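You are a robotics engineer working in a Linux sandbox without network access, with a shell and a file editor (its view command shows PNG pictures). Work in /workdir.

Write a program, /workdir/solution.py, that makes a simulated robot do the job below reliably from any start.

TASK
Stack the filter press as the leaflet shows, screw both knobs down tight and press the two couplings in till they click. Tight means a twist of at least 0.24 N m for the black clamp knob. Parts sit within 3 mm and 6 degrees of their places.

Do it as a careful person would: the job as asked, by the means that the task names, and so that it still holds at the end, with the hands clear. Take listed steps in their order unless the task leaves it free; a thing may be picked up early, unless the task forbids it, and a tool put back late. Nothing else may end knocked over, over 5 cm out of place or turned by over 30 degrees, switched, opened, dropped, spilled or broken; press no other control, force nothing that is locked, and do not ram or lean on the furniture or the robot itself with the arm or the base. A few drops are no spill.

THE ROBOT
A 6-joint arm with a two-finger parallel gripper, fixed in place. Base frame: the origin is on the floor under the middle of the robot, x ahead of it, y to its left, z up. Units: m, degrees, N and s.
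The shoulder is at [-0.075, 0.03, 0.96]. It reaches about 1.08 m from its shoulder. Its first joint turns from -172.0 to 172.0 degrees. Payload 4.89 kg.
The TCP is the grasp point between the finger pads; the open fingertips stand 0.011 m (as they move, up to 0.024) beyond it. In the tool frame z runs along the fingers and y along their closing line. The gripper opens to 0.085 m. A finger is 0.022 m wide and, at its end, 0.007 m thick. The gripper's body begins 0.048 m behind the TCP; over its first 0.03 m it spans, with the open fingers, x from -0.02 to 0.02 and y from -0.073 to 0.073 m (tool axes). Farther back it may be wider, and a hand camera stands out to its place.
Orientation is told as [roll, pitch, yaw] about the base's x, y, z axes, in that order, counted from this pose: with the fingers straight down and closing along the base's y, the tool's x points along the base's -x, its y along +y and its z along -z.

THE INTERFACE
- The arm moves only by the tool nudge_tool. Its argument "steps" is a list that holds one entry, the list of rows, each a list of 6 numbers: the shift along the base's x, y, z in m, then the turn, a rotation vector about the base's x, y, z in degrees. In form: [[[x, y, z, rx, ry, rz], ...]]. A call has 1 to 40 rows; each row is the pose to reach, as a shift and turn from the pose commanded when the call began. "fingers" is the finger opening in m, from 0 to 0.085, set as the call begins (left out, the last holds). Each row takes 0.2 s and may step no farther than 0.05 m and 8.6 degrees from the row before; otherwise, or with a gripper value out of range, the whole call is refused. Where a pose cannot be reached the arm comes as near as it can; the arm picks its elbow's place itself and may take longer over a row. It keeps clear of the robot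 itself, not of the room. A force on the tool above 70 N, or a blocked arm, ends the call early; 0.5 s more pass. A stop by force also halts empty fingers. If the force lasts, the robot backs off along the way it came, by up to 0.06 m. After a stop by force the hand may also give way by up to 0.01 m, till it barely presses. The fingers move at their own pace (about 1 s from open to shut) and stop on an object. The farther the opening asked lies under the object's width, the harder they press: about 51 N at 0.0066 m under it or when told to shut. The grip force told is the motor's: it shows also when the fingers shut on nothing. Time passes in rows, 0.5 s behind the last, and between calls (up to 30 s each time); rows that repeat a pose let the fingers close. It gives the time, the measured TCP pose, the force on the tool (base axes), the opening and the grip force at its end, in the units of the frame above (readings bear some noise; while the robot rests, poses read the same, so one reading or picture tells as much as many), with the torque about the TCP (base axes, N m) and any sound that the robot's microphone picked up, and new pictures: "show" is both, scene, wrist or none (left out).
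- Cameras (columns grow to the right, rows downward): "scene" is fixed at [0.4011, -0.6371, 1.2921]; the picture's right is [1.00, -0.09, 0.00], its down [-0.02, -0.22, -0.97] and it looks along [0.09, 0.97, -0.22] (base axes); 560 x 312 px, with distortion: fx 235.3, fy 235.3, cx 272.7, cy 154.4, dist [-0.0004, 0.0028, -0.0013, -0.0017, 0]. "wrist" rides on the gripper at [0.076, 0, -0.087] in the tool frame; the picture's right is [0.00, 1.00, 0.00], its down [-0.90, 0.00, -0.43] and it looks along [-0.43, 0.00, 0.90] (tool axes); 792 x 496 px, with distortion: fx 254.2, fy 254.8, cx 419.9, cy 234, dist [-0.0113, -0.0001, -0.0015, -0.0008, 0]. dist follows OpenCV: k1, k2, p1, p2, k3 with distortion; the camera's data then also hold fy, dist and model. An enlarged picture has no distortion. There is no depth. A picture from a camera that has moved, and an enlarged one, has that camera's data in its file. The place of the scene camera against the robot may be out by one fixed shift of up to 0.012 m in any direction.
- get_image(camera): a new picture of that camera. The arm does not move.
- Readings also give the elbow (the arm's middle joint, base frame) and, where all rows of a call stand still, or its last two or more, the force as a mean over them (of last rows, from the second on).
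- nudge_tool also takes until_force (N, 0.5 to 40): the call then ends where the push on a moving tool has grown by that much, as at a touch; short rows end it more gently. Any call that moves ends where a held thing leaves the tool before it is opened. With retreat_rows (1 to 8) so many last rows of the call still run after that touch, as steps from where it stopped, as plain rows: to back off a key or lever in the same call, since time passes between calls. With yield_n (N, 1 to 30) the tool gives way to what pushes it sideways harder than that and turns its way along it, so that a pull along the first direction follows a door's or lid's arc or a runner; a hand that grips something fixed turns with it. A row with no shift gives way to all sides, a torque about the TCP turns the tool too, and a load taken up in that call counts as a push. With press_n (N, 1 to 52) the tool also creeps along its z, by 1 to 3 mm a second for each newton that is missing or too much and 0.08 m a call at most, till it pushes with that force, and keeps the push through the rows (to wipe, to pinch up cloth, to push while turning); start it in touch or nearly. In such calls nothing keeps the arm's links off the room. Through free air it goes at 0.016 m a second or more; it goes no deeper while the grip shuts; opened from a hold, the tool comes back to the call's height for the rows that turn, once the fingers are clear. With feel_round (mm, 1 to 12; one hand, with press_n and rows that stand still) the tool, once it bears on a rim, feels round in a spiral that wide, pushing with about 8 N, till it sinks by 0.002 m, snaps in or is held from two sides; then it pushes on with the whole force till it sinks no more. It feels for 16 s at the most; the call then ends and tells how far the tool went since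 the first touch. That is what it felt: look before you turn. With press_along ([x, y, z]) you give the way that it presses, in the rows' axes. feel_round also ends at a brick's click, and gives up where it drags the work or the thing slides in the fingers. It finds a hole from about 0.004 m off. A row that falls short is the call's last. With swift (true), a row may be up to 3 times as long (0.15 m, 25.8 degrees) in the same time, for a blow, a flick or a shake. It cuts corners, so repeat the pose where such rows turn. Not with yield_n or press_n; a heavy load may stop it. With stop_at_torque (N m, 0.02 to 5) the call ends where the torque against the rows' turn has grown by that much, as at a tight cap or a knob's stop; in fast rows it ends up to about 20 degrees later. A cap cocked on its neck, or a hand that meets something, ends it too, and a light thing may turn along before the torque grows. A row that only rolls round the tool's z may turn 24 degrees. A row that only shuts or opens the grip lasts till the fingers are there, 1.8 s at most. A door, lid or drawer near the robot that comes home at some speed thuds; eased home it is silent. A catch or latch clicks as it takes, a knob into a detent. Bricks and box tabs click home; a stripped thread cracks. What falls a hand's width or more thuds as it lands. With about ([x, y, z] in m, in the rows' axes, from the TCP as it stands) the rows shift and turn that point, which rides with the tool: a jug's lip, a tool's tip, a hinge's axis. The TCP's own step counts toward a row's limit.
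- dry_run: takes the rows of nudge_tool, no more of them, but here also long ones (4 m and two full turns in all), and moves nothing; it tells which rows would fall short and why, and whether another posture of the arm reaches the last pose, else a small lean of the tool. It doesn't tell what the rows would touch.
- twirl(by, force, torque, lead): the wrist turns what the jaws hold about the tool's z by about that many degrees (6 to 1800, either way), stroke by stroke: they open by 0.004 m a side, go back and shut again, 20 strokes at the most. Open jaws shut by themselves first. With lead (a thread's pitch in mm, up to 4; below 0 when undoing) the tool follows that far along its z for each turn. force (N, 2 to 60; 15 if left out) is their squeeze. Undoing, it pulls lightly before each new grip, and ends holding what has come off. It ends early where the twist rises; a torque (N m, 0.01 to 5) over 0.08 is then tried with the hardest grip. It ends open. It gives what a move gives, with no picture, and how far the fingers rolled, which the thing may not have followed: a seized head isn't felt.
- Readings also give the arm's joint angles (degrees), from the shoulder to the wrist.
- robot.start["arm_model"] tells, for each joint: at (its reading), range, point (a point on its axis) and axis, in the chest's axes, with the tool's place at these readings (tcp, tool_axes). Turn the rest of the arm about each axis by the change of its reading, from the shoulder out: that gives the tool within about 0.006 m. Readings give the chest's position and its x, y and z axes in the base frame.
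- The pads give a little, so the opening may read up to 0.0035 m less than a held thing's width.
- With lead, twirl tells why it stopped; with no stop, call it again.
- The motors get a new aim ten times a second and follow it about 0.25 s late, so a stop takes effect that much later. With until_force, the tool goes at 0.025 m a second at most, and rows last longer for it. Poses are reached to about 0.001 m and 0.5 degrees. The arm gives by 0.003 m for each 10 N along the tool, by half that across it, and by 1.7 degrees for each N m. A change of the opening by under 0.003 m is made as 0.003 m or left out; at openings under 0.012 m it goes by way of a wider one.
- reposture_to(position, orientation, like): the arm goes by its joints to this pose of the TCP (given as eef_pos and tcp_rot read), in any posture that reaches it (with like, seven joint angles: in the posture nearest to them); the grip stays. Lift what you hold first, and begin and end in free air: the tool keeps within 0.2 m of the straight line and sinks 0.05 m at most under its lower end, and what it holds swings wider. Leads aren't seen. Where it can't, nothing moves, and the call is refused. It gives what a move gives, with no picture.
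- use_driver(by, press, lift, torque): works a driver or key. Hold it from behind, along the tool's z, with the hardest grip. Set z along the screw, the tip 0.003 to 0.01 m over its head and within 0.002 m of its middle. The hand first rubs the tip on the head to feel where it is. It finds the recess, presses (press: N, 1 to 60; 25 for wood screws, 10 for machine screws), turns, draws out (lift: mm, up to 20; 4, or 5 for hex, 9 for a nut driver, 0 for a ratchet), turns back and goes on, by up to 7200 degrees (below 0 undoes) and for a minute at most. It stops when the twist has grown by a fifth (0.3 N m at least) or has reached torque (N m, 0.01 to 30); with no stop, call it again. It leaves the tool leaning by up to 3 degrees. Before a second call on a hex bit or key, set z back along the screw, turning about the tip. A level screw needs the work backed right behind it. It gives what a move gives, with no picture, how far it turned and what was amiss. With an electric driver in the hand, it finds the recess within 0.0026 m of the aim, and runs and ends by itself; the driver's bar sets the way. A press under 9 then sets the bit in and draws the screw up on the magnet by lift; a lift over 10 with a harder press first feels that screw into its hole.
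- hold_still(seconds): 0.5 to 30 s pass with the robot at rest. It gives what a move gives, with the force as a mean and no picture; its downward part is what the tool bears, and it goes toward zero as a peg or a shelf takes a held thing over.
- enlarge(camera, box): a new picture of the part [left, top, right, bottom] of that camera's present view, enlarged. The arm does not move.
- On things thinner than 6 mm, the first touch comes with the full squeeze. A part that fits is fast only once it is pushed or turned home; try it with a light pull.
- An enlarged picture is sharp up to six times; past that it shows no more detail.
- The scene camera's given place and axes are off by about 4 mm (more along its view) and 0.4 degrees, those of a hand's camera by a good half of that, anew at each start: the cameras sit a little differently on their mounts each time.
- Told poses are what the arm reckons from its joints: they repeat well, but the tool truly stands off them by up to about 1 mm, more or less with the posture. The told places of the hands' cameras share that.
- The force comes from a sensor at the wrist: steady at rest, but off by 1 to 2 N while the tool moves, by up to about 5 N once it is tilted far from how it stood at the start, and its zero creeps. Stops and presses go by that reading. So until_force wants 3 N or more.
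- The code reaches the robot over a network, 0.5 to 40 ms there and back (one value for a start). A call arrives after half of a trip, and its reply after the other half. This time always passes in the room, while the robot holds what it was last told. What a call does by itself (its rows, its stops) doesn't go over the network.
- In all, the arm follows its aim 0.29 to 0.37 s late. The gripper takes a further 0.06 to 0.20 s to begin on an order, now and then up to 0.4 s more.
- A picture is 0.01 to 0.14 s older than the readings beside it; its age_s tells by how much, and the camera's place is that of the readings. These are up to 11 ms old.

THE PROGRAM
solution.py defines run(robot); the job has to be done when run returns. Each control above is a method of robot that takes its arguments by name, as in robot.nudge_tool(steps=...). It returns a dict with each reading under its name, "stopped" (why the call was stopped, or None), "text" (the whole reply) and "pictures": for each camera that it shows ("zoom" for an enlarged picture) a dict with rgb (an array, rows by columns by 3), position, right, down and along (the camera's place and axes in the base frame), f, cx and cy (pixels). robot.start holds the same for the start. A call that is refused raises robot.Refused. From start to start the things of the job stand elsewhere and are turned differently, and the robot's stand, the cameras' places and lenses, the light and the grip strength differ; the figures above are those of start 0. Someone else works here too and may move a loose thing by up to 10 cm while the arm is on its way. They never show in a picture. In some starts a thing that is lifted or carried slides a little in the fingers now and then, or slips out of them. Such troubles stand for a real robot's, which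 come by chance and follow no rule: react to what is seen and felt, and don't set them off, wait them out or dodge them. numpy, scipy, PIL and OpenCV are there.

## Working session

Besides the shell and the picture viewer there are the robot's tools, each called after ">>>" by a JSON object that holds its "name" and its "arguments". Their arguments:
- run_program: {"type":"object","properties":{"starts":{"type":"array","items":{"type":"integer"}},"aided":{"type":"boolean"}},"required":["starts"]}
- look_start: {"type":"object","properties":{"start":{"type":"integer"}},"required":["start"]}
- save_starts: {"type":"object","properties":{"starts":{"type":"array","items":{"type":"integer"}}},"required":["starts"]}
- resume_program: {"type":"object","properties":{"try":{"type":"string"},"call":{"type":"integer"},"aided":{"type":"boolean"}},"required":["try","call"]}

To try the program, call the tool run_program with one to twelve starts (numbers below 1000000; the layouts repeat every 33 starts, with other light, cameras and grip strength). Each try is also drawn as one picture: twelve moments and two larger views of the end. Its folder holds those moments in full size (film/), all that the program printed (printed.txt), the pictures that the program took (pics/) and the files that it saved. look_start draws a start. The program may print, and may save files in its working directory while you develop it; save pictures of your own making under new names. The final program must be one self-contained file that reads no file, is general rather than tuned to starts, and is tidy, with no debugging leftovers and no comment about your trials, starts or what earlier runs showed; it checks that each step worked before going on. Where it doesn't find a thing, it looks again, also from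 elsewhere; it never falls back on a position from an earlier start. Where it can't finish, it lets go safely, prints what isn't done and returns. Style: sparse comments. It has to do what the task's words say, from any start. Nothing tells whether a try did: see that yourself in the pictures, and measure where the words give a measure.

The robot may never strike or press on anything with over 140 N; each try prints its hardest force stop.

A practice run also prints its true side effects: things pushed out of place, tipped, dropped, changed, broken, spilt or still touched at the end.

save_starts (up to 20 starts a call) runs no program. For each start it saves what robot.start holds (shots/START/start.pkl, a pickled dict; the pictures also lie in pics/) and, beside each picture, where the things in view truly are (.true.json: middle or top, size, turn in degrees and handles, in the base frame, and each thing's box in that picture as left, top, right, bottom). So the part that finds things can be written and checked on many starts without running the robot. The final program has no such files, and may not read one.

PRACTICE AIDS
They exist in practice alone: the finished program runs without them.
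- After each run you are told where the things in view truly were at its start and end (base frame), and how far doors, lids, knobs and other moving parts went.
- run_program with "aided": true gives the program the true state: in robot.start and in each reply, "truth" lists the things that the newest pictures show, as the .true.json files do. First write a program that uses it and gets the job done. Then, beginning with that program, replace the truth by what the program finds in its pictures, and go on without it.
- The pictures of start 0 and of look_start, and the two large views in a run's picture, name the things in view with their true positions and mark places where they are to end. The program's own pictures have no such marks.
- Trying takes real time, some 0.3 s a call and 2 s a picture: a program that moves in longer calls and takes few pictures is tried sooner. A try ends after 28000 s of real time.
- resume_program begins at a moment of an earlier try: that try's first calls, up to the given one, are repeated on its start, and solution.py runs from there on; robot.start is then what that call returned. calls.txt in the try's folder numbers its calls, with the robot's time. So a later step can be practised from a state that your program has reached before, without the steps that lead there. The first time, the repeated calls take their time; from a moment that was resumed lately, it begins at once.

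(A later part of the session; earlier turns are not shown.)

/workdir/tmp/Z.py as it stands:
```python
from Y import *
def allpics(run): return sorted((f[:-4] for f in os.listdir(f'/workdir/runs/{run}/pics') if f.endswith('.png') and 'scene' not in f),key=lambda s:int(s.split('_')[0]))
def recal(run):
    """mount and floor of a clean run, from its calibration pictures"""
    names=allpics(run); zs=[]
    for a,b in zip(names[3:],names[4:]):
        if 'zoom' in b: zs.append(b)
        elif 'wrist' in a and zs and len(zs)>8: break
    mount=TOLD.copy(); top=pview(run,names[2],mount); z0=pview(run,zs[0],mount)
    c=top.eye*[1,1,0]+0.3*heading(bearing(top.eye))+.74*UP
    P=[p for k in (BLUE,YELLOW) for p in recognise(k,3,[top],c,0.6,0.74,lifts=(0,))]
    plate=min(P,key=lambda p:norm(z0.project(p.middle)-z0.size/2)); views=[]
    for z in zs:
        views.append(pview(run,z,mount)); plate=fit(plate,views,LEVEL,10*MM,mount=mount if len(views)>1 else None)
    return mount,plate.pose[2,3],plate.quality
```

View /workdir/runs/049_start79/film.png

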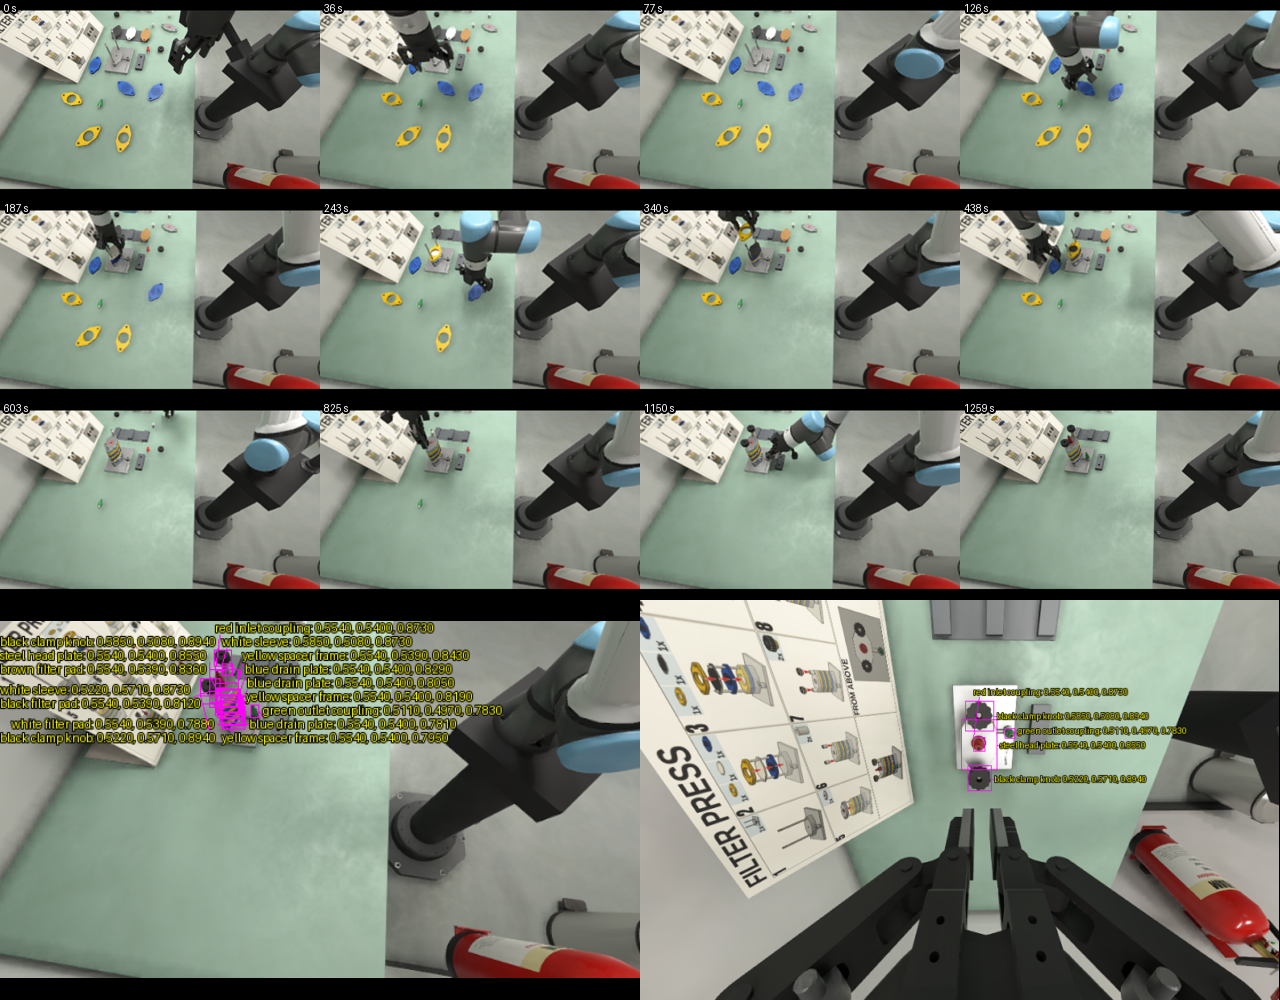

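```bash
cd /workdir; wc -l runs/049_start79/calls.txt; head -c 1500 runs/049_start79/calls.txt; echo; grep -n -i "stop\|forearm" runs/049_start79/calls.txt | cut -c1-220 | head -40; ls runs/049_start79/pics | wc -l; cat tmp/RP.py | head -60
```

```text
614 runs/049_start79/calls.txt
1 1.6 s nudge_tool
2 3.0 s nudge_tool
3 4.1 s nudge_tool
4 9.3 s nudge_tool
5 9.3 s get_image
6 13.7 s nudge_tool
7 13.7 s get_image
8 19.8 s nudge_tool
9 19.8 s get_image
10 19.8 s enlarge
11 23.7 s nudge_tool
12 23.7 s get_image
13 23.7 s enlarge
14 28.2 s nudge_tool
15 28.2 s get_image
16 28.3 s enlarge
17 32.6 s nudge_tool
18 32.6 s get_image
19 32.6 s enlarge
20 36.3 s nudge_tool
21 36.3 s get_image
22 36.3 s enlarge
23 39.9 s nudge_tool
24 39.9 s get_image
25 39.9 s enlarge
26 43.6 s nudge_tool
27 43.6 s get_image
28 43.6 s enlarge
29 45.6 s nudge_tool
30 45.6 s get_image
31 45.6 s enlarge
32 48.8 s nudge_tool
33 48.8 s get_image
34 48.8 s enlarge
35 53.2 s nudge_tool
36 53.2 s get_image
37 53.2 s enlarge
38 57.0 s nudge_tool
39 57.0 s get_image
40 57.1 s enlarge
41 61.7 s nudge_tool
42 61.7 s get_image
43 61.7 s enlarge
44 65.0 s nudge_tool
45 65.0 s get_image
46 65.0 s enlarge
47 67.0 s nudge_tool
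48 67.0 s get_image
49 67.0 s enlarge
50 70.9 s nudge_tool
51 70.9 s get_image
52 70.9 s enlarge
53 77.4 s nudge_tool
54 77.4 s get_image
55 80.1 s nudge_tool
56 80.1 s get_image
57 82.9 s nudge_tool
58 82.9 s get_image
59 85.8 s nudge_tool
60 85.8 s get_image
61 89.1 s nudge_tool
62 89.1 s get_image
63 92.1 s nudge_tool
64 92.1 s get_image
65 119.7 s nudge_tool
66 126.4 s nudge_tool
67 126.4 s get_image
68 126.5 s enlarge
69 127.5 s nudge_tool
70 128.5 s nudge_tool
71 130.7 s nudge_tool
72 132.8 s nudge_tool
73 134.8 s nudge_tool
74 134.8 s get_image
75 134.8 s enlarge
76 1
456
from Z import *
C={**pickle.load(open('census0.pkl','rb')),**pickle.load(open('census1.pkl','rb'))}
START=pickle.load(open(sorted(glob.glob('/workdir/runs/040_start34/state*.pkl'))[0],'rb'))
def job_for(run):
    n=int(run.split('start')[1]); mount,floor,groups=C[run]
    j=state(sorted(glob.glob('/workdir/runs/040_start34/state*.pkl'))[0]); j.floor=floor; j.arm.mount=mount; j.press=None; j.step=0; j.held=None
    top=[pview(run,x,mount) for x in [n for n in allpics(run) if 'wrist' in n][1:3]]
    j.spot_press(top[:1],j.arm.hub+0.75*heading(10*DEG),0.65); j.spot_press(top[1:],j.press.middle,0.25)
    j.bounds=Room(Ground(j.press.middle,floor).fence(top,j.arm.hub),j.assembly()); j.ground=Ground(j.press.middle,floor)
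    return j
def replay(j,run,k,step):
    mount,floor,groups=C[run]; views=iter([pview(run,x,mount) for x in groups[k]])
    j.step=step; j.can_look_from=lambda p:True; j.look_from=lambda p:next(views); j.survey()
def hmap(j,room,centre,half=0.2,pts=None):
    h=room.heights; a,b=j.ground.cells(np.array(centre)[None]); r=int(half/j.ground.CELL); a,b=a[0],b[0]
    im=cv2.applyColorMap(np.uint8(np.clip(np.sqrt(h/0.3),0,1)*255),cv2.COLORMAP_VIRIDIS)
    if pts is not None:
        c=j.ground.cells(pts); bad=pts[:,2]<=room.layers[-1][c]; im[c[0][bad],c[1][bad]]=(0,0,255)
    return cv2.resize(im[max(0,a-r):a+r,max(0,b-r):b+r],(500,500),interpolation=cv2.INTER_NEAREST)
```

```bash
cd /workdir; ls src; wc -l src/*
```

```text
a_geometry.py
b_parts.py
c_vision.py
d_arm.py
e_plan.py
f_job.py
  127 src/a_geometry.py
  183 src/b_parts.py
  320 src/c_vision.py
  183 src/d_arm.py
  330 src/e_plan.py
  612 src/f_job.py
 1755 total
```

```bash
cd /workdir; awk '{printf "%s:%s:%s ", $1,$2,substr($4,1,3)} END{print ""}' runs/049_start79/calls.txt | cut -c1-9000; cat runs/049_start79/pics/$(ls runs/049_start79/pics | grep json | sed -n 30p)
```

```text
1:1.6:nud 2:3.0:nud 3:4.1:nud 4:9.3:nud 5:9.3:get 6:13.7:nud 7:13.7:get 8:19.8:nud 9:19.8:get 10:19.8:enl 11:23.7:nud 12:23.7:get 13:23.7:enl 14:28.2:nud 15:28.2:get 16:28.3:enl 17:32.6:nud 18:32.6:get 19:32.6:enl 20:36.3:nud 21:36.3:get 22:36.3:enl 23:39.9:nud 24:39.9:get 25:39.9:enl 26:43.6:nud 27:43.6:get 28:43.6:enl 29:45.6:nud 30:45.6:get 31:45.6:enl 32:48.8:nud 33:48.8:get 34:48.8:enl 35:53.2:nud 36:53.2:get 37:53.2:enl 38:57.0:nud 39:57.0:get 40:57.1:enl 41:61.7:nud 42:61.7:get 43:61.7:enl 44:65.0:nud 45:65.0:get 46:65.0:enl 47:67.0:nud 48:67.0:get 49:67.0:enl 50:70.9:nud 51:70.9:get 52:70.9:enl 53:77.4:nud 54:77.4:get 55:80.1:nud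 56:80.1:get 57:82.9:nud 58:82.9:get 59:85.8:nud 60:85.8:get 61:89.1:nud 62:89.1:get 63:92.1:nud 64:92.1:get 65:119.7:nud 66:126.4:nud 67:126.4:get 68:126.5:enl 69:127.5:nud 70:128.5:nud 71:130.7:nud 72:132.8:nud 73:134.8:nud 74:134.8:get 75:134.8:enl 76:137.9:nud 77:141.4:nud 78:141.4:get 79:141.5:enl 80:142.9:nud 81:143.9:nud 82:149.0:nud 83:150.8:nud 84:152.6:nud 85:154.1:nud 86:155.9:nud 87:155.9:get 88:155.9:enl 89:156.0:get 90:156.0:enl 91:158.2:nud 92:161.7:nud 93:161.7:get 94:161.7:enl 95:162.8:nud 96:163.8:nud 97:166.0:nud 98:167.8:nud 99:169.8:nud 100:169.8:get 101:169.8:enl 102:176.1:nud 103:179.6:nud 104:179.6:get 105:179.6:enl 106:181.1:nud 107:182.1:nud 108:186.8:nud 109:188.6:nud 110:190.4:nud 111:191.8:nud 112:193.7:nud 113:193.7:get 114:193.7:enl 115:193.7:get 116:193.8:enl 117:195.8:nud 118:202.3:nud 119:202.3:get 120:202.3:enl 121:203.4:nud 122:204.4:nud 123:206.6:nud 124:208.6:nud 125:210.7:nud 126:210.7:get 127:210.7:enl 128:216.1:nud 129:219.6:nud 130:219.6:get 131:219.6:enl 132:221.0:nud 133:222.1:nud 134:227.1:nud 135:228.7:nud 136:230.5:nud 137:232.0:nud 138:233.8:nud 139:233.8:get 140:233.8:enl 141:233.9:get 142:233.9:enl 143:236.1:nud 144:242.8:nud 145:242.8:get 146:242.8:enl 147:243.9:nud 148:244.9:nud 149:247.1:nud 150:249.3:nud 151:251.3:nud 152:251.3:get 153:251.3:enl 154:257.1:nud 155:261.0:nud 156:261.0:get 157:261.0:enl 158:262.5:nud 159:263.5:nud 160:268.4:nud 161:270.2:nud 162:272.0:nud 163:273.5:nud 164:275.3:nud 165:275.3:get 166:275.3:enl 167:275.4:get 168:275.4:enl 169:277.5:nud 170:281.1:nud 171:281.1:get 172:281.2:enl 173:282.2:nud 174:283.2:nud 175:285.2:nud 176:287.0:nud 177:289.1:nud 178:289.1:get 179:289.1:enl 180:295.1:nud 181:298.6:nud 182:298.6:get 183:298.6:enl 184:300.1:nud 185:301.1:nud 186:305.2:nud 187:307.0:nud 188:308.6:nud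 189:310.1:nud 190:311.9:nud 191:311.9:get 192:311.9:enl 193:312.0:get 194:312.0:enl 195:313.9:nud 196:318.8:nud 197:321.6:nud 198:321.6:get 199:321.7:enl 200:322.7:nud 201:323.7:nud 202:325.8:nud 203:327.8:nud 204:329.8:nud 205:329.8:get 206:329.8:enl 207:334.8:nud 208:336.8:nud 209:340.3:nud 210:340.3:get 211:340.3:enl 212:341.8:nud 213:342.8:nud 214:347.0:nud 215:348.7:nud 216:350.3:nud 217:351.8:nud 218:353.6:nud 219:353.6:get 220:353.6:enl 221:353.6:get 222:353.7:enl 223:355.9:nud 224:361.0:nud 225:364.9:nud 226:364.9:get 227:364.9:enl 228:365.9:nud 229:366.9:nud 230:369.1:nud 231:370.7:nud 232:372.3:nud 233:374.1:nud 234:377.1:nud 235:383.4:nud 236:385.2:nud 237:385.2:get 238:387.9:nud 239:387.9:get 240:390.7:nud 241:390.7:get 242:393.6:nud 243:393.6:get 244:396.9:nud 245:396.9:get 246:399.9:nud 247:399.9:get 248:416.3:nud 249:416.3:get 250:416.3:enl 251:419.3:nud 252:419.4:get 253:419.4:enl 254:424.4:nud 255:424.4:get 256:424.5:enl 257:429.3:nud 258:436.4:nud 259:436.4:get 260:436.4:enl 261:437.4:nud 262:438.5:nud 263:440.7:nud 264:442.5:nud 265:444.5:nud 266:444.5:get 267:444.5:enl 268:446.9:nud 269:450.6:nud 270:450.6:get 271:450.6:enl 272:452.1:nud 273:453.1:nud 274:456.9:nud 275:458.7:nud 276:460.3:nud 277:461.8:nud 278:463.6:nud 279:463.6:get 280:463.6:enl 281:463.7:get 282:463.7:enl 283:465.8:nud 284:469.5:nud 285:469.5:get 286:469.5:enl 287:470.6:nud 288:471.6:nud 289:473.6:nud 290:475.4:nud 291:477.4:nud 292:477.4:get 293:477.4:enl 294:481.6:nud 295:485.9:nud 296:485.9:get 297:485.9:enl 298:487.4:nud 299:488.4:nud 300:491.4:nud 301:493.2:nud 302:494.6:nud 303:496.1:nud 304:497.9:nud 305:497.9:get 306:498.0:enl 307:498.0:get 308:498.0:enl 309:499.7:nud 310:505.0:nud 311:505.0:get 312:505.1:enl 313:506.1:nud 314:507.1:nud 315:509.3:nud 316:511.3:nud 317:513.4:nud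 318:513.4:get 319:513.4:enl 320:517.0:nud 321:517.0:get 322:517.0:enl 323:519.2:nud 324:521.1:nud 325:522.3:nud 326:524.2:nud 327:525.7:nud 328:525.7:get 329:525.7:enl 330:526.8:nud 331:527.8:nud 332:530.0:nud 333:532.0:nud 334:534.0:nud 335:534.0:get 336:534.1:enl 337:537.6:nud 338:541.1:nud 339:541.1:get 340:541.1:enl 341:542.6:nud 342:543.6:nud 343:546.9:nud 344:548.5:nud 345:549.9:nud 346:551.4:nud 347:553.0:nud 348:553.0:get 349:553.0:enl 350:553.0:get 351:553.1:enl 352:554.8:nud 353:560.7:nud 354:560.7:get 355:560.7:enl 356:561.8:nud 357:562.8:nud 358:564.8:nud 359:566.8:nud 360:568.8:nud 361:568.8:get 362:568.9:enl 363:572.4:nud 364:577.1:nud 365:577.1:get 366:577.1:enl 367:578.6:nud 368:579.6:nud 369:582.5:nud 370:584.1:nud 371:585.5:nud 372:587.0:nud 373:588.6:nud 374:588.6:get 375:588.6:enl 376:588.7:get 377:588.7:enl 378:592.7:nud 379:598.6:nud 380:598.6:get 381:598.6:enl 382:599.7:nud 383:600.7:nud 384:602.9:nud 385:604.9:nud 386:606.9:nud 387:606.9:get 388:607.0:enl 389:611.4:nud 390:615.6:nud 391:615.6:get 392:615.7:enl 393:617.1:nud 394:618.2:nud 395:620.4:nud 396:622.2:nud 397:623.4:nud 398:625.1:nud 399:627.3:nud 400:627.3:get 401:627.4:enl 402:627.4:get 403:627.4:enl 404:630.6:nud 405:635.3:nud 406:635.3:get 407:635.3:enl 408:636.4:nud 409:637.4:nud 410:639.4:nud 411:641.2:nud 412:643.2:nud 413:643.2:get 414:643.3:enl 415:646.2:nud 416:650.3:nud 417:650.3:get 418:650.4:enl 419:651.8:nud 420:652.8:nud 421:655.1:nud 422:656.9:nud 423:658.1:nud 424:659.8:nud 425:662.0:nud 426:662.0:get 427:662.0:enl 428:662.1:get 429:662.1:enl 430:665.8:nud 431:670.5:nud 432:670.5:get 433:670.5:enl 434:671.5:nud 435:672.5:nud 436:674.6:nud 437:676.6:nud 438:678.6:nud 439:678.6:get 440:678.6:enl 441:681.0:nud 442:685.3:nud 443:685.3:get 444:685.3:enl 445:686.8:nud 446:687.8:nud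 447:689.0:nud 448:690.0:nud 449:758.2:twi 450:824.8:twi 451:862.1:twi 452:863.1:nud 453:864.8:nud 454:866.8:nud 455:866.8:get 456:866.8:enl 457:866.8:get 458:866.9:enl 459:869.8:nud 460:875.1:nud 461:875.1:get 462:875.1:enl 463:876.2:nud 464:877.2:nud 465:879.2:nud 466:881.0:nud 467:883.0:nud 468:883.0:get 469:883.0:enl 470:885.8:nud 471:890.1:nud 472:890.1:get 473:890.1:enl 474:891.6:nud 475:892.6:nud 476:894.0:nud 477:895.0:nud 478:964.3:twi 479:1029.6:twi 480:1066.0:twi 481:1067.0:nud 482:1069.3:nud 483:1071.3:nud 484:1071.3:get 485:1071.3:enl 486:1071.4:get 487:1071.4:enl 488:1073.4:nud 489:1074.4:nud 490:1076.5:nud 491:1092.6:twi 492:1093.8:nud 493:1096.3:nud 494:1100.5:nud 495:1100.5:get 496:1100.6:enl 497:1101.6:nud 498:1102.7:nud 499:1104.7:nud 500:1106.7:nud 501:1108.7:nud 502:1108.7:get 503:1108.7:enl 504:1111.3:nud 505:1111.3:get 506:1111.3:enl 507:1113.6:nud 508:1115.2:nud 509:1116.4:nud 510:1118.7:nud 511:1121.5:nud 512:1121.6:get 513:1121.6:enl 514:1122.6:nud 515:1123.7:nud 516:1125.9:nud 517:1127.9:nud 518:1129.9:nud 519:1129.9:get 520:1129.9:enl 521:1135.5:nud 522:1138.2:nud 523:1138.2:get 524:1138.2:enl 525:1139.7:nud 526:1140.7:nud 527:1142.1:nud 528:1143.3:nud 529:1144.3:nud 530:1145.3:nud 531:1146.3:nud 532:1147.4:nud 533:1148.4:nud 534:1149.4:nud 535:1150.4:nud 536:1151.4:nud 537:1151.4:get 538:1151.4:enl 539:1153.4:nud 540:1155.2:nud 541:1160.5:nud 542:1162.7:nud 543:1162.7:get 544:1162.7:enl 545:1162.8:enl 546:1165.7:nud 547:1168.1:nud 548:1169.3:nud 549:1170.8:nud 550:1171.8:nud 551:1172.8:nud 552:1173.8:nud 553:1174.8:nud 554:1175.8:nud 555:1176.9:nud 556:1177.9:nud 557:1178.9:nud 558:1179.9:nud 559:1180.9:nud 560:1181.9:nud 561:1182.9:nud 562:1184.0:nud 563:1185.0:nud 564:1187.2:nud 565:1190.1:nud 566:1194.6:nud 567:1194.6:get 568:1194.6:enl 569:1195.7:nud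 570:1196.7:nud 571:1198.9:nud 572:1200.9:nud 573:1202.9:nud 574:1202.9:get 575:1202.9:enl 576:1208.5:nud 577:1213.3:nud 578:1213.3:get 579:1213.3:enl 580:1214.8:nud 581:1215.8:nud 582:1217.2:nud 583:1218.5:nud 584:1219.5:nud 585:1220.5:nud 586:1221.5:nud 587:1222.5:nud 588:1223.5:nud 589:1224.5:nud 590:1224.6:get 591:1224.6:enl 592:1226.4:nud 593:1228.0:nud 594:1232.3:nud 595:1234.5:nud 596:1234.6:get 597:1234.6:enl 598:1234.6:enl 599:1238.7:nud 600:1241.3:nud 601:1242.6:nud 602:1244.0:nud 603:1245.0:nud 604:1246.0:nud 605:1247.0:nud 606:1248.0:nud 607:1249.0:nud 608:1250.0:nud 609:1251.1:nud 610:1253.1:nud 611:1254.7:nud 612:1256.3:nud 613:1257.3:nud 614:1259.3:nud 
{"position": [0.3586, 0.6452, 1.0324], "right": [0.9557, 0.2945, -0.0038], "down": [0.2675, -0.8622, 0.4302], "along": [0.1234, -0.4121, -0.9027], "f": 1395.5, "cx": 394.7, "cy": 643.8, "age_s": 0.024}
```

```bash
cd /workdir; cat src/d_arm.py; sed -n 1,140p src/e_plan.py
```

```text
# ---------------------------------------------------------------- the arm

WIDE_OPEN = 0.085


def box_skin(low, high, step):
    axes = [np.linspace(a, b, int(np.ceil(abs(b - a) / step)) + 1) for a, b in zip(low, high)]
    points = np.stack(np.meshgrid(*axes, indexing='ij'), -1).reshape(-1, 3)
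    return points[((points == low) | (points == high)).any(1)]


@lru_cache(maxsize=None)
def hand_cloud(opening):
    """Points on the hand in tool axes; opening in whole mm."""
    side, tip = opening / 2, fingertip(opening * MM) / MM
    half = np.r_[box_skin((-11, side, tip - 7), (11, side + 7.5, tip), 4),
                 box_skin((-11, side, tip - 40), (11, side + 14, tip - 7), 5),
                 box_skin((-20, side, -60), (20, side + 33, tip - 40), 7),
                 box_skin((-21, 0, -102), (21, 64 + opening / 7, -50), 7)]
    barrel = [spots(circle(41, corners=36), z) / MM for z in range(-210, -99, 10)]
    camera = box_skin((38, -18, -125), (103, 18, -78), 7)
    counterweight = box_skin((-57, -22, -122), (-28, 22, -81), 7)
    return np.vstack([half, half * [1, -1, 1], camera, counterweight, *barrel]) * MM


BOWL = np.vstack([spots(circle(50 * np.sin(a), corners=n), -50 * np.cos(a))
                  for a, n in ((0, 1), (0.45, 6), (0.9, 12), (1.45, 16))])


class Arm:
    LOW = np.array([-165, -11, 9, -60, 15, -172]) * DEG
    HIGH = np.array([165, 108, 154, 265, 165, 172]) * DEG

    def __init__(self, robot):
        model = robot.start['arm_model']
        point, axis = np.array(model['point']), np.array(model['axis'])
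        self.robot, self.reply = robot, robot.start
        self.hub = np.array(robot.start['chest position']) + point[0]
        self.upper = norm(np.cross(point[3] - point[1], axis[1]))
        self.fore = norm(np.cross(point[4] - point[3], axis[1]))
        self.side = (point[5] - point[0]) @ axis[1]
        self.wrist = abs((point[6] - point[5]) @ axis[5])
        self.hand = (model['tcp'] - point[5]) @ axis[6]
        self.aim = self.pose
        picture = robot.start['pictures']['wrist']
        axes = Rotation.from_matrix(np.c_[picture['right'], picture['down'], picture['along']])
        self.mount = inv(self.pose) @ frame(picture['position'], axes.as_rotvec())

    @property
    def pose(self):
        turn = Rotation.from_euler('xyz', self.reply['tcp_rot'], degrees=True).as_rotvec()
        return frame(self.reply['eef_pos'], turn) @ np.diag([-1.0, 1, -1, 1])

    @property
    def opening(self):
        return self.reply['opening']

    @property
    def force(self):
        return np.array(self.reply['ft_force'])

    @property
    def clicked(self):
        return any(line.startswith('heard') and ('snap' in line or 'click' in line)
                   for line in self.reply['text'].splitlines())

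    def joints(self, pose):
        x, y, z, position = pose[:3].T
        w = position - self.hand * z - self.hub
        swing = bearing(w) - np.arcsin(min(1, self.side / norm(w[:2])))
        out, across = heading(swing), heading(swing + np.pi / 2)
        link = np.cross(z, across)
        link /= norm(link) + 1e-12
        v = w - self.wrist * link
        bend = ((v @ out) ** 2 + v[2] ** 2 - self.upper ** 2 - self.fore ** 2)
        elbow = np.arccos(np.clip(bend / (2 * self.upper * self.fore), -1, 1))
        shoulder = np.arctan2(v @ out, v[2]) - np.arctan2(self.fore * np.sin(elbow),
                                                          self.upper + self.fore * np.cos(elbow))
        return np.array([swing, shoulder, elbow, shoulder + elbow + np.arctan2(link[2], link @ out),
                         np.arccos(z @ across), np.arctan2(link @ y, -link @ x)])

    def reaches(self, pose):
        joints = self.joints(pose)
        return (joints > self.LOW).all() and (joints < self.HIGH).all()

    def links(self, joints):
        """The tool's pose and points along the forearm and wrist."""
        out, across = heading(joints[0]), heading(joints[0] + np.pi / 2)
        pitches = np.cumsum([joints[1], joints[2], np.pi / 2 - joints[3]])
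        upper, fore, link = (np.sin(a) * out + np.cos(a) * UP for a in pitches)
        z = np.cos(joints[4]) * across + np.sin(joints[4]) * np.cross(across, link)
        x = frame(turn=joints[5] * z)[:3, :3] @ -link
        first = self.hub + self.upper * upper + self.fore * fore
        second = first + self.side * across
        third = second + self.wrist * link
        pose = np.eye(4)
        pose[:3] = np.c_[x, np.cross(z, x), z, third + self.hand * z]
        spans = [(first - 0.25 * fore, first, 14), (first - 0.02 * across, second, 9),
                 (second - 0.02 * link, third, 7), (third - 0.02 * z, third + 0.04 * z, 4)]
        return pose, np.vstack([np.linspace(*span) for span in spans])

    def body(self, pose, opening):
        bones = self.links(self.joints(pose))[1]
        return np.r_[apply(pose, hand_cloud(round(opening / MM))),
                     (bones[:, None] + BOWL).reshape(-1, 3)]

    def sweep(self, start, goal, step=0.04):
        """The poses passed when every joint turns evenly."""
        a, b = self.joints(start), self.joints(goal)
        count = int(norm(goal[:3, 3] - start[:3, 3]) / step + np.abs(b - a).max() / (12 * DEG)) + 1
        while True:
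            poses = [self.links(q)[0] for q in np.linspace(a, b, count + 1)]
            worst = max(max(norm(q[:3, 3] - p[:3, 3]) / step, norm(turn_between(p, q)) / (7.5 * DEG))
                        for p, q in zip(poses, poses[1:]))
            if worst <= 1:
                return poses[1:]
            count = int(count * worst) + 1

    def send(self, poses, **options):
        """Moves through the poses; tells whether a touch that was asked for ended the move."""
        poses = list(poses) + poses[-1:]
        while poses:
            turns = [turn_between(self.aim, pose) / DEG for pose in poses[:40]]
            count = next((i for i, turn in enumerate(turns) if norm(turn) > 160), len(turns))
            rows = [[*(pose[:3, 3] - self.aim[:3, 3]).tolist(), *turn.tolist()]
                    for pose, turn in zip(poses[:count], turns)]
            self.reply = self.robot.nudge_tool(steps=[rows], **options)
            self.aim, poses = poses[count - 1], poses[count:]
            stopped = self.reply['stopped']
            short = 'out of reach' in self.reply['text']
            if stopped or short or 'press_n' in options:
                self.aim = self.pose
            felt = stopped and 'feel_round' in options and 'left the tool' not in stopped
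            if felt or stopped and 'as much as was asked' in stopped:
                return True
            if stopped or short:
                raise Trouble(stopped or 'a pose was out of reach')
        return False

    def follow(self, stations):
        poses = []
        for start, goal in zip([self.aim] + stations, stations):
            if not np.allclose(start, goal):
                poses += self.sweep(start, goal) + [goal]
        self.send(poses or [self.aim])

    def line(self, goal, step=0.03, **options):
        shift, turn = goal[:3, 3] - self.aim[:3, 3], turn_between(self.aim, goal)
        count = int(max(norm(shift) / step, norm(turn) / (7.5 * DEG))) + 1
        parts = np.arange(1, count + 1) / count
        return self.send([nudged(self.aim, t * shift, t * turn) for t in parts], **options)

    def rise(self, height, step=0.03, **options):
        return self.line(nudged(self.aim, height * UP), step, **options)

    def steer(self, goal, step=0.03, **options):
        """Goes to goal, making up for how far the tool stands off its aim."""
        pose = self.pose
        aim = nudged(self.aim, goal[:3, 3] - pose[:3, 3], turn_between(pose, goal))
        return self.line(aim, step, **options)

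    def fingers(self, opening):
        self.send([self.aim] * 3, fingers=float(opening))

    def look(self):
        picture = self.robot.get_image(camera='wrist')['pictures']['wrist']
        return View(picture, self.pose, self.opening, self.mount)

    def zoom(self, view, points):
        """An enlarged picture of these points, or the view itself if that gains little."""
        pixels = np.clip(view.project(points), 0, view.size)
        scale = max(1 / 5.5, 1.15 * (np.ptp(pixels, axis=0) / view.size).max())
        if scale > 0.8:
            return view
        middle, size = (pixels.min(0) + pixels.max(0)) / 2, scale * view.size
        corner = np.clip(middle - size / 2, 0, view.size - size)
        box = np.round(np.r_[corner, corner + size]).astype(int).tolist()
        picture = self.robot.enlarge(camera='wrist', box=box)['pictures']['zoom']
        zoom = View(picture, self.pose, self.opening, self.mount)
        zoom.load, zoom.tone = view.load, view.tone
        return zoom


# ---------------------------------------------------------------- room to move

class Ground:
    """A height map of all that stands on the bench and is not a known thing."""
    CELL = 2 * MM

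    def __init__(self, centre, floor):
        self.low, self.floor = centre[:2] - 0.7, floor
        self.heights = np.zeros((699, 699), np.float32)
        self.racks = np.zeros(self.heights.shape, bool)
        self.fixtures = None   # the first map, which shows what a fallen part may hide later

    def fence(self, views, hub):
        """Takes all that lies beyond the robot and the bench top in view for a wall."""
        grid = level_grid(self.low, self.low + 1.4, self.floor, 5 * self.CELL)
        bench = np.any([view.sees(grid) & view.is_colour('bench', grid) for view in views], 0)
        bench = ndimage.binary_opening(bench, iterations=2)
        self.heights[:] = 1
        self.fill(self.heights, np.r_[grid[bench][:, :2], circle(0.3, *hub[:2])], 0.03)
        return self

    def carve(self, views, things, hub):
        """A point is free if the bench top shows behind it in some view."""
        coarse = level_grid(self.low + 2 * MM, self.low + 1.398, self.floor, 3 * self.CELL)
        heights = np.full(coarse.shape[:2], 0.45, np.float32)
        for height in np.arange(0, 0.16, 0.012):
            for view in views:
                open_ = heights > height
                points = coarse[open_] + height * UP
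                free = view.sees(points) & view.is_colour('bench', points)
                heights[open_] = np.where(free, height, heights[open_])
        heights = np.minimum(heights, np.maximum(0.02, 2 * norm((coarse - hub)[..., :2], axis=-1) - 0.9))
        self.heights = np.kron(cv2.medianBlur(np.float32(heights), 3), np.ones((3, 3), np.float32))
        for thing in things:
            cloud = thing.cloud
            margin = 14 * MM + min(cloud[:, 2].max() - self.floor, 20 * MM)
            near = np.zeros(self.heights.shape, np.uint8)
            self.fill(near, cloud, 1)
            near = cv2.dilate(near, self.disc(margin)) > 0
            if thing.kind in PADS and cloud[:, 2].min() - self.floor > 6 * MM:
                self.racks |= near & (self.heights > 0)
            self.heights[near] = 0
        self.heights[self.racks] = 0.1 * MM
        if self.fixtures is None:
            self.fixtures = np.where(self.racks, np.float32(RACK_TOP * MM), self.heights)

    def cells(self, points):
        cells = np.round((points[..., :2] - self.low) / self.CELL).astype(int)
        return tuple(np.clip(cells, 0, len(self.heights) - 1).T)

    def distances(self, heights):
        return cv2.distanceTransform(np.uint8(heights == 0), cv2.DIST_L2, 5) * self.CELL

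    def disc(self, radius):
        return cv2.getStructuringElement(cv2.MORPH_ELLIPSE, (2 * round(radius / self.CELL) + 1,) * 2)

    def fill(self, image, points, value):
        corners = hull(16 * (points[:, 1::-1] - self.low[::-1]) / self.CELL)
        cv2.fillConvexPoly(image, np.int32(np.round(corners)), value, shift=4)


class Room:
    """The ground with known things on it, widened by several margins."""
    MARGINS = (14 * MM, 8 * MM, 4 * MM, 2 * MM, 0.9 * MM)

    def __init__(self, ground, things, wary=False):
        self.ground, self.heights = ground, np.maximum(ground.heights, ground.fixtures if wary else 0)
        for thing in things:
            axis = thing.pose[:3, 2]
            for corners, bottom, top in thing.kind.solid.prisms:
                points = apply(thing.pose, np.r_[spots(corners / MM, bottom / MM),
                                                 spots(corners / MM, top / MM)])
                inside = np.zeros(self.heights.shape, np.uint8)
                ground.fill(inside, points, 1)
                cells = np.nonzero(inside)
                height = np.full(len(cells[0]), points[:, 2].max())
                if axis[2] > 0.2:
                    offsets = np.c_[cells] * ground.CELL + ground.low - points[-1, :2]
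                    height = np.minimum(height, points[-1, 2] - offsets @ axis[:2] / axis[2])
                self.heights[cells] = np.maximum(self.heights[cells], height - ground.floor)
        self.layers = [ground.floor - 3 * MM
                       + cv2.dilate(self.heights + (self.heights > 0) * np.float32(3 * MM + margin / 2),
                                    ground.disc(margin)) for margin in self.MARGINS]

    def clearance(self, points):
        cells = self.ground.cells(points)
        return next((margin for margin, layer in zip(self.MARGINS, self.layers)
                     if (points[:, 2] > layer[cells]).all()), 0.0)

    def open_places(self, radius):
        cells = np.argwhere(self.ground.distances(self.heights)[::12, ::12] > radius) * 12
        return np.c_[cells * self.ground.CELL + self.ground.low, np.full(len(cells), self.ground.floor)]


def lifted(arm, pose, level):
    """The way from a pose up to a level: straight up as far as that goes, then drawing in."""
    way = [pose]
    while way[0][2, 3] < level - 1 * MM:
        higher = nudged(way[0], min(0.02, level - way[0][2, 3]) * UP)
        if not arm.reaches(higher):
            break
        way[0] = higher
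    outward = heading(bearing(pose[:3, 3] - arm.hub))
    outward *= np.sign(0.7 - norm((pose[:3, 3] - arm.hub)[:2]))
    for shift in np.arange(0.02, 0.2, 0.02) if way[0][2, 3] < level - 1 * MM else ():
        drawn_in = nudged(pose, (level - pose[2, 3]) * UP + shift * outward)
        if arm.reaches(drawn_in):
            return way + [drawn_in]
    return way


def plan_route(arm, room, start, goal, opening, load):
    """The lowest clear way across, from straight above start to straight above goal."""
    def clearance(pose):
        return room.clearance(np.r_[arm.body(pose, opening), apply(pose, load)])

    def clear(stations, margin):
        return all(clearance(pose) >= margin for a, b in zip(stations, stations[1:])
                   for pose in arm.sweep(a, b, 0.008))

    lowest = max(start[2, 3], goal[2, 3])
    levels = np.r_[lowest, np.arange(lowest + 0.03, room.ground.floor + 0.42, 0.03)]
    for margin, level in product(Room.MARGINS, levels):
        up, down = lifted(arm, start, level), lifted(arm, goal, level)[::-1]
        if (clear([up[-1], down[0]], margin) and clear(up, min(margin, clearance(start)))
                and clear(down, min(margin, clearance(goal)))):
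            return up + down + [goal]
    raise Trouble('there is no clear way for the arm')


# ---------------------------------------------------------------- grasps

LEANS = np.arange(-37.5, 53, 3.75) * DEG
# The opening's excess over the part's width, the hand's shift to one side, and what that costs.
FINGER_GAPS = [(16 * MM, 0, 0), (8 * MM, 0, 2), (16 * MM, -5 * MM, 7), (16 * MM, 5 * MM, 7)]


@dataclass
class Grasp:
    pose: np.ndarray
```

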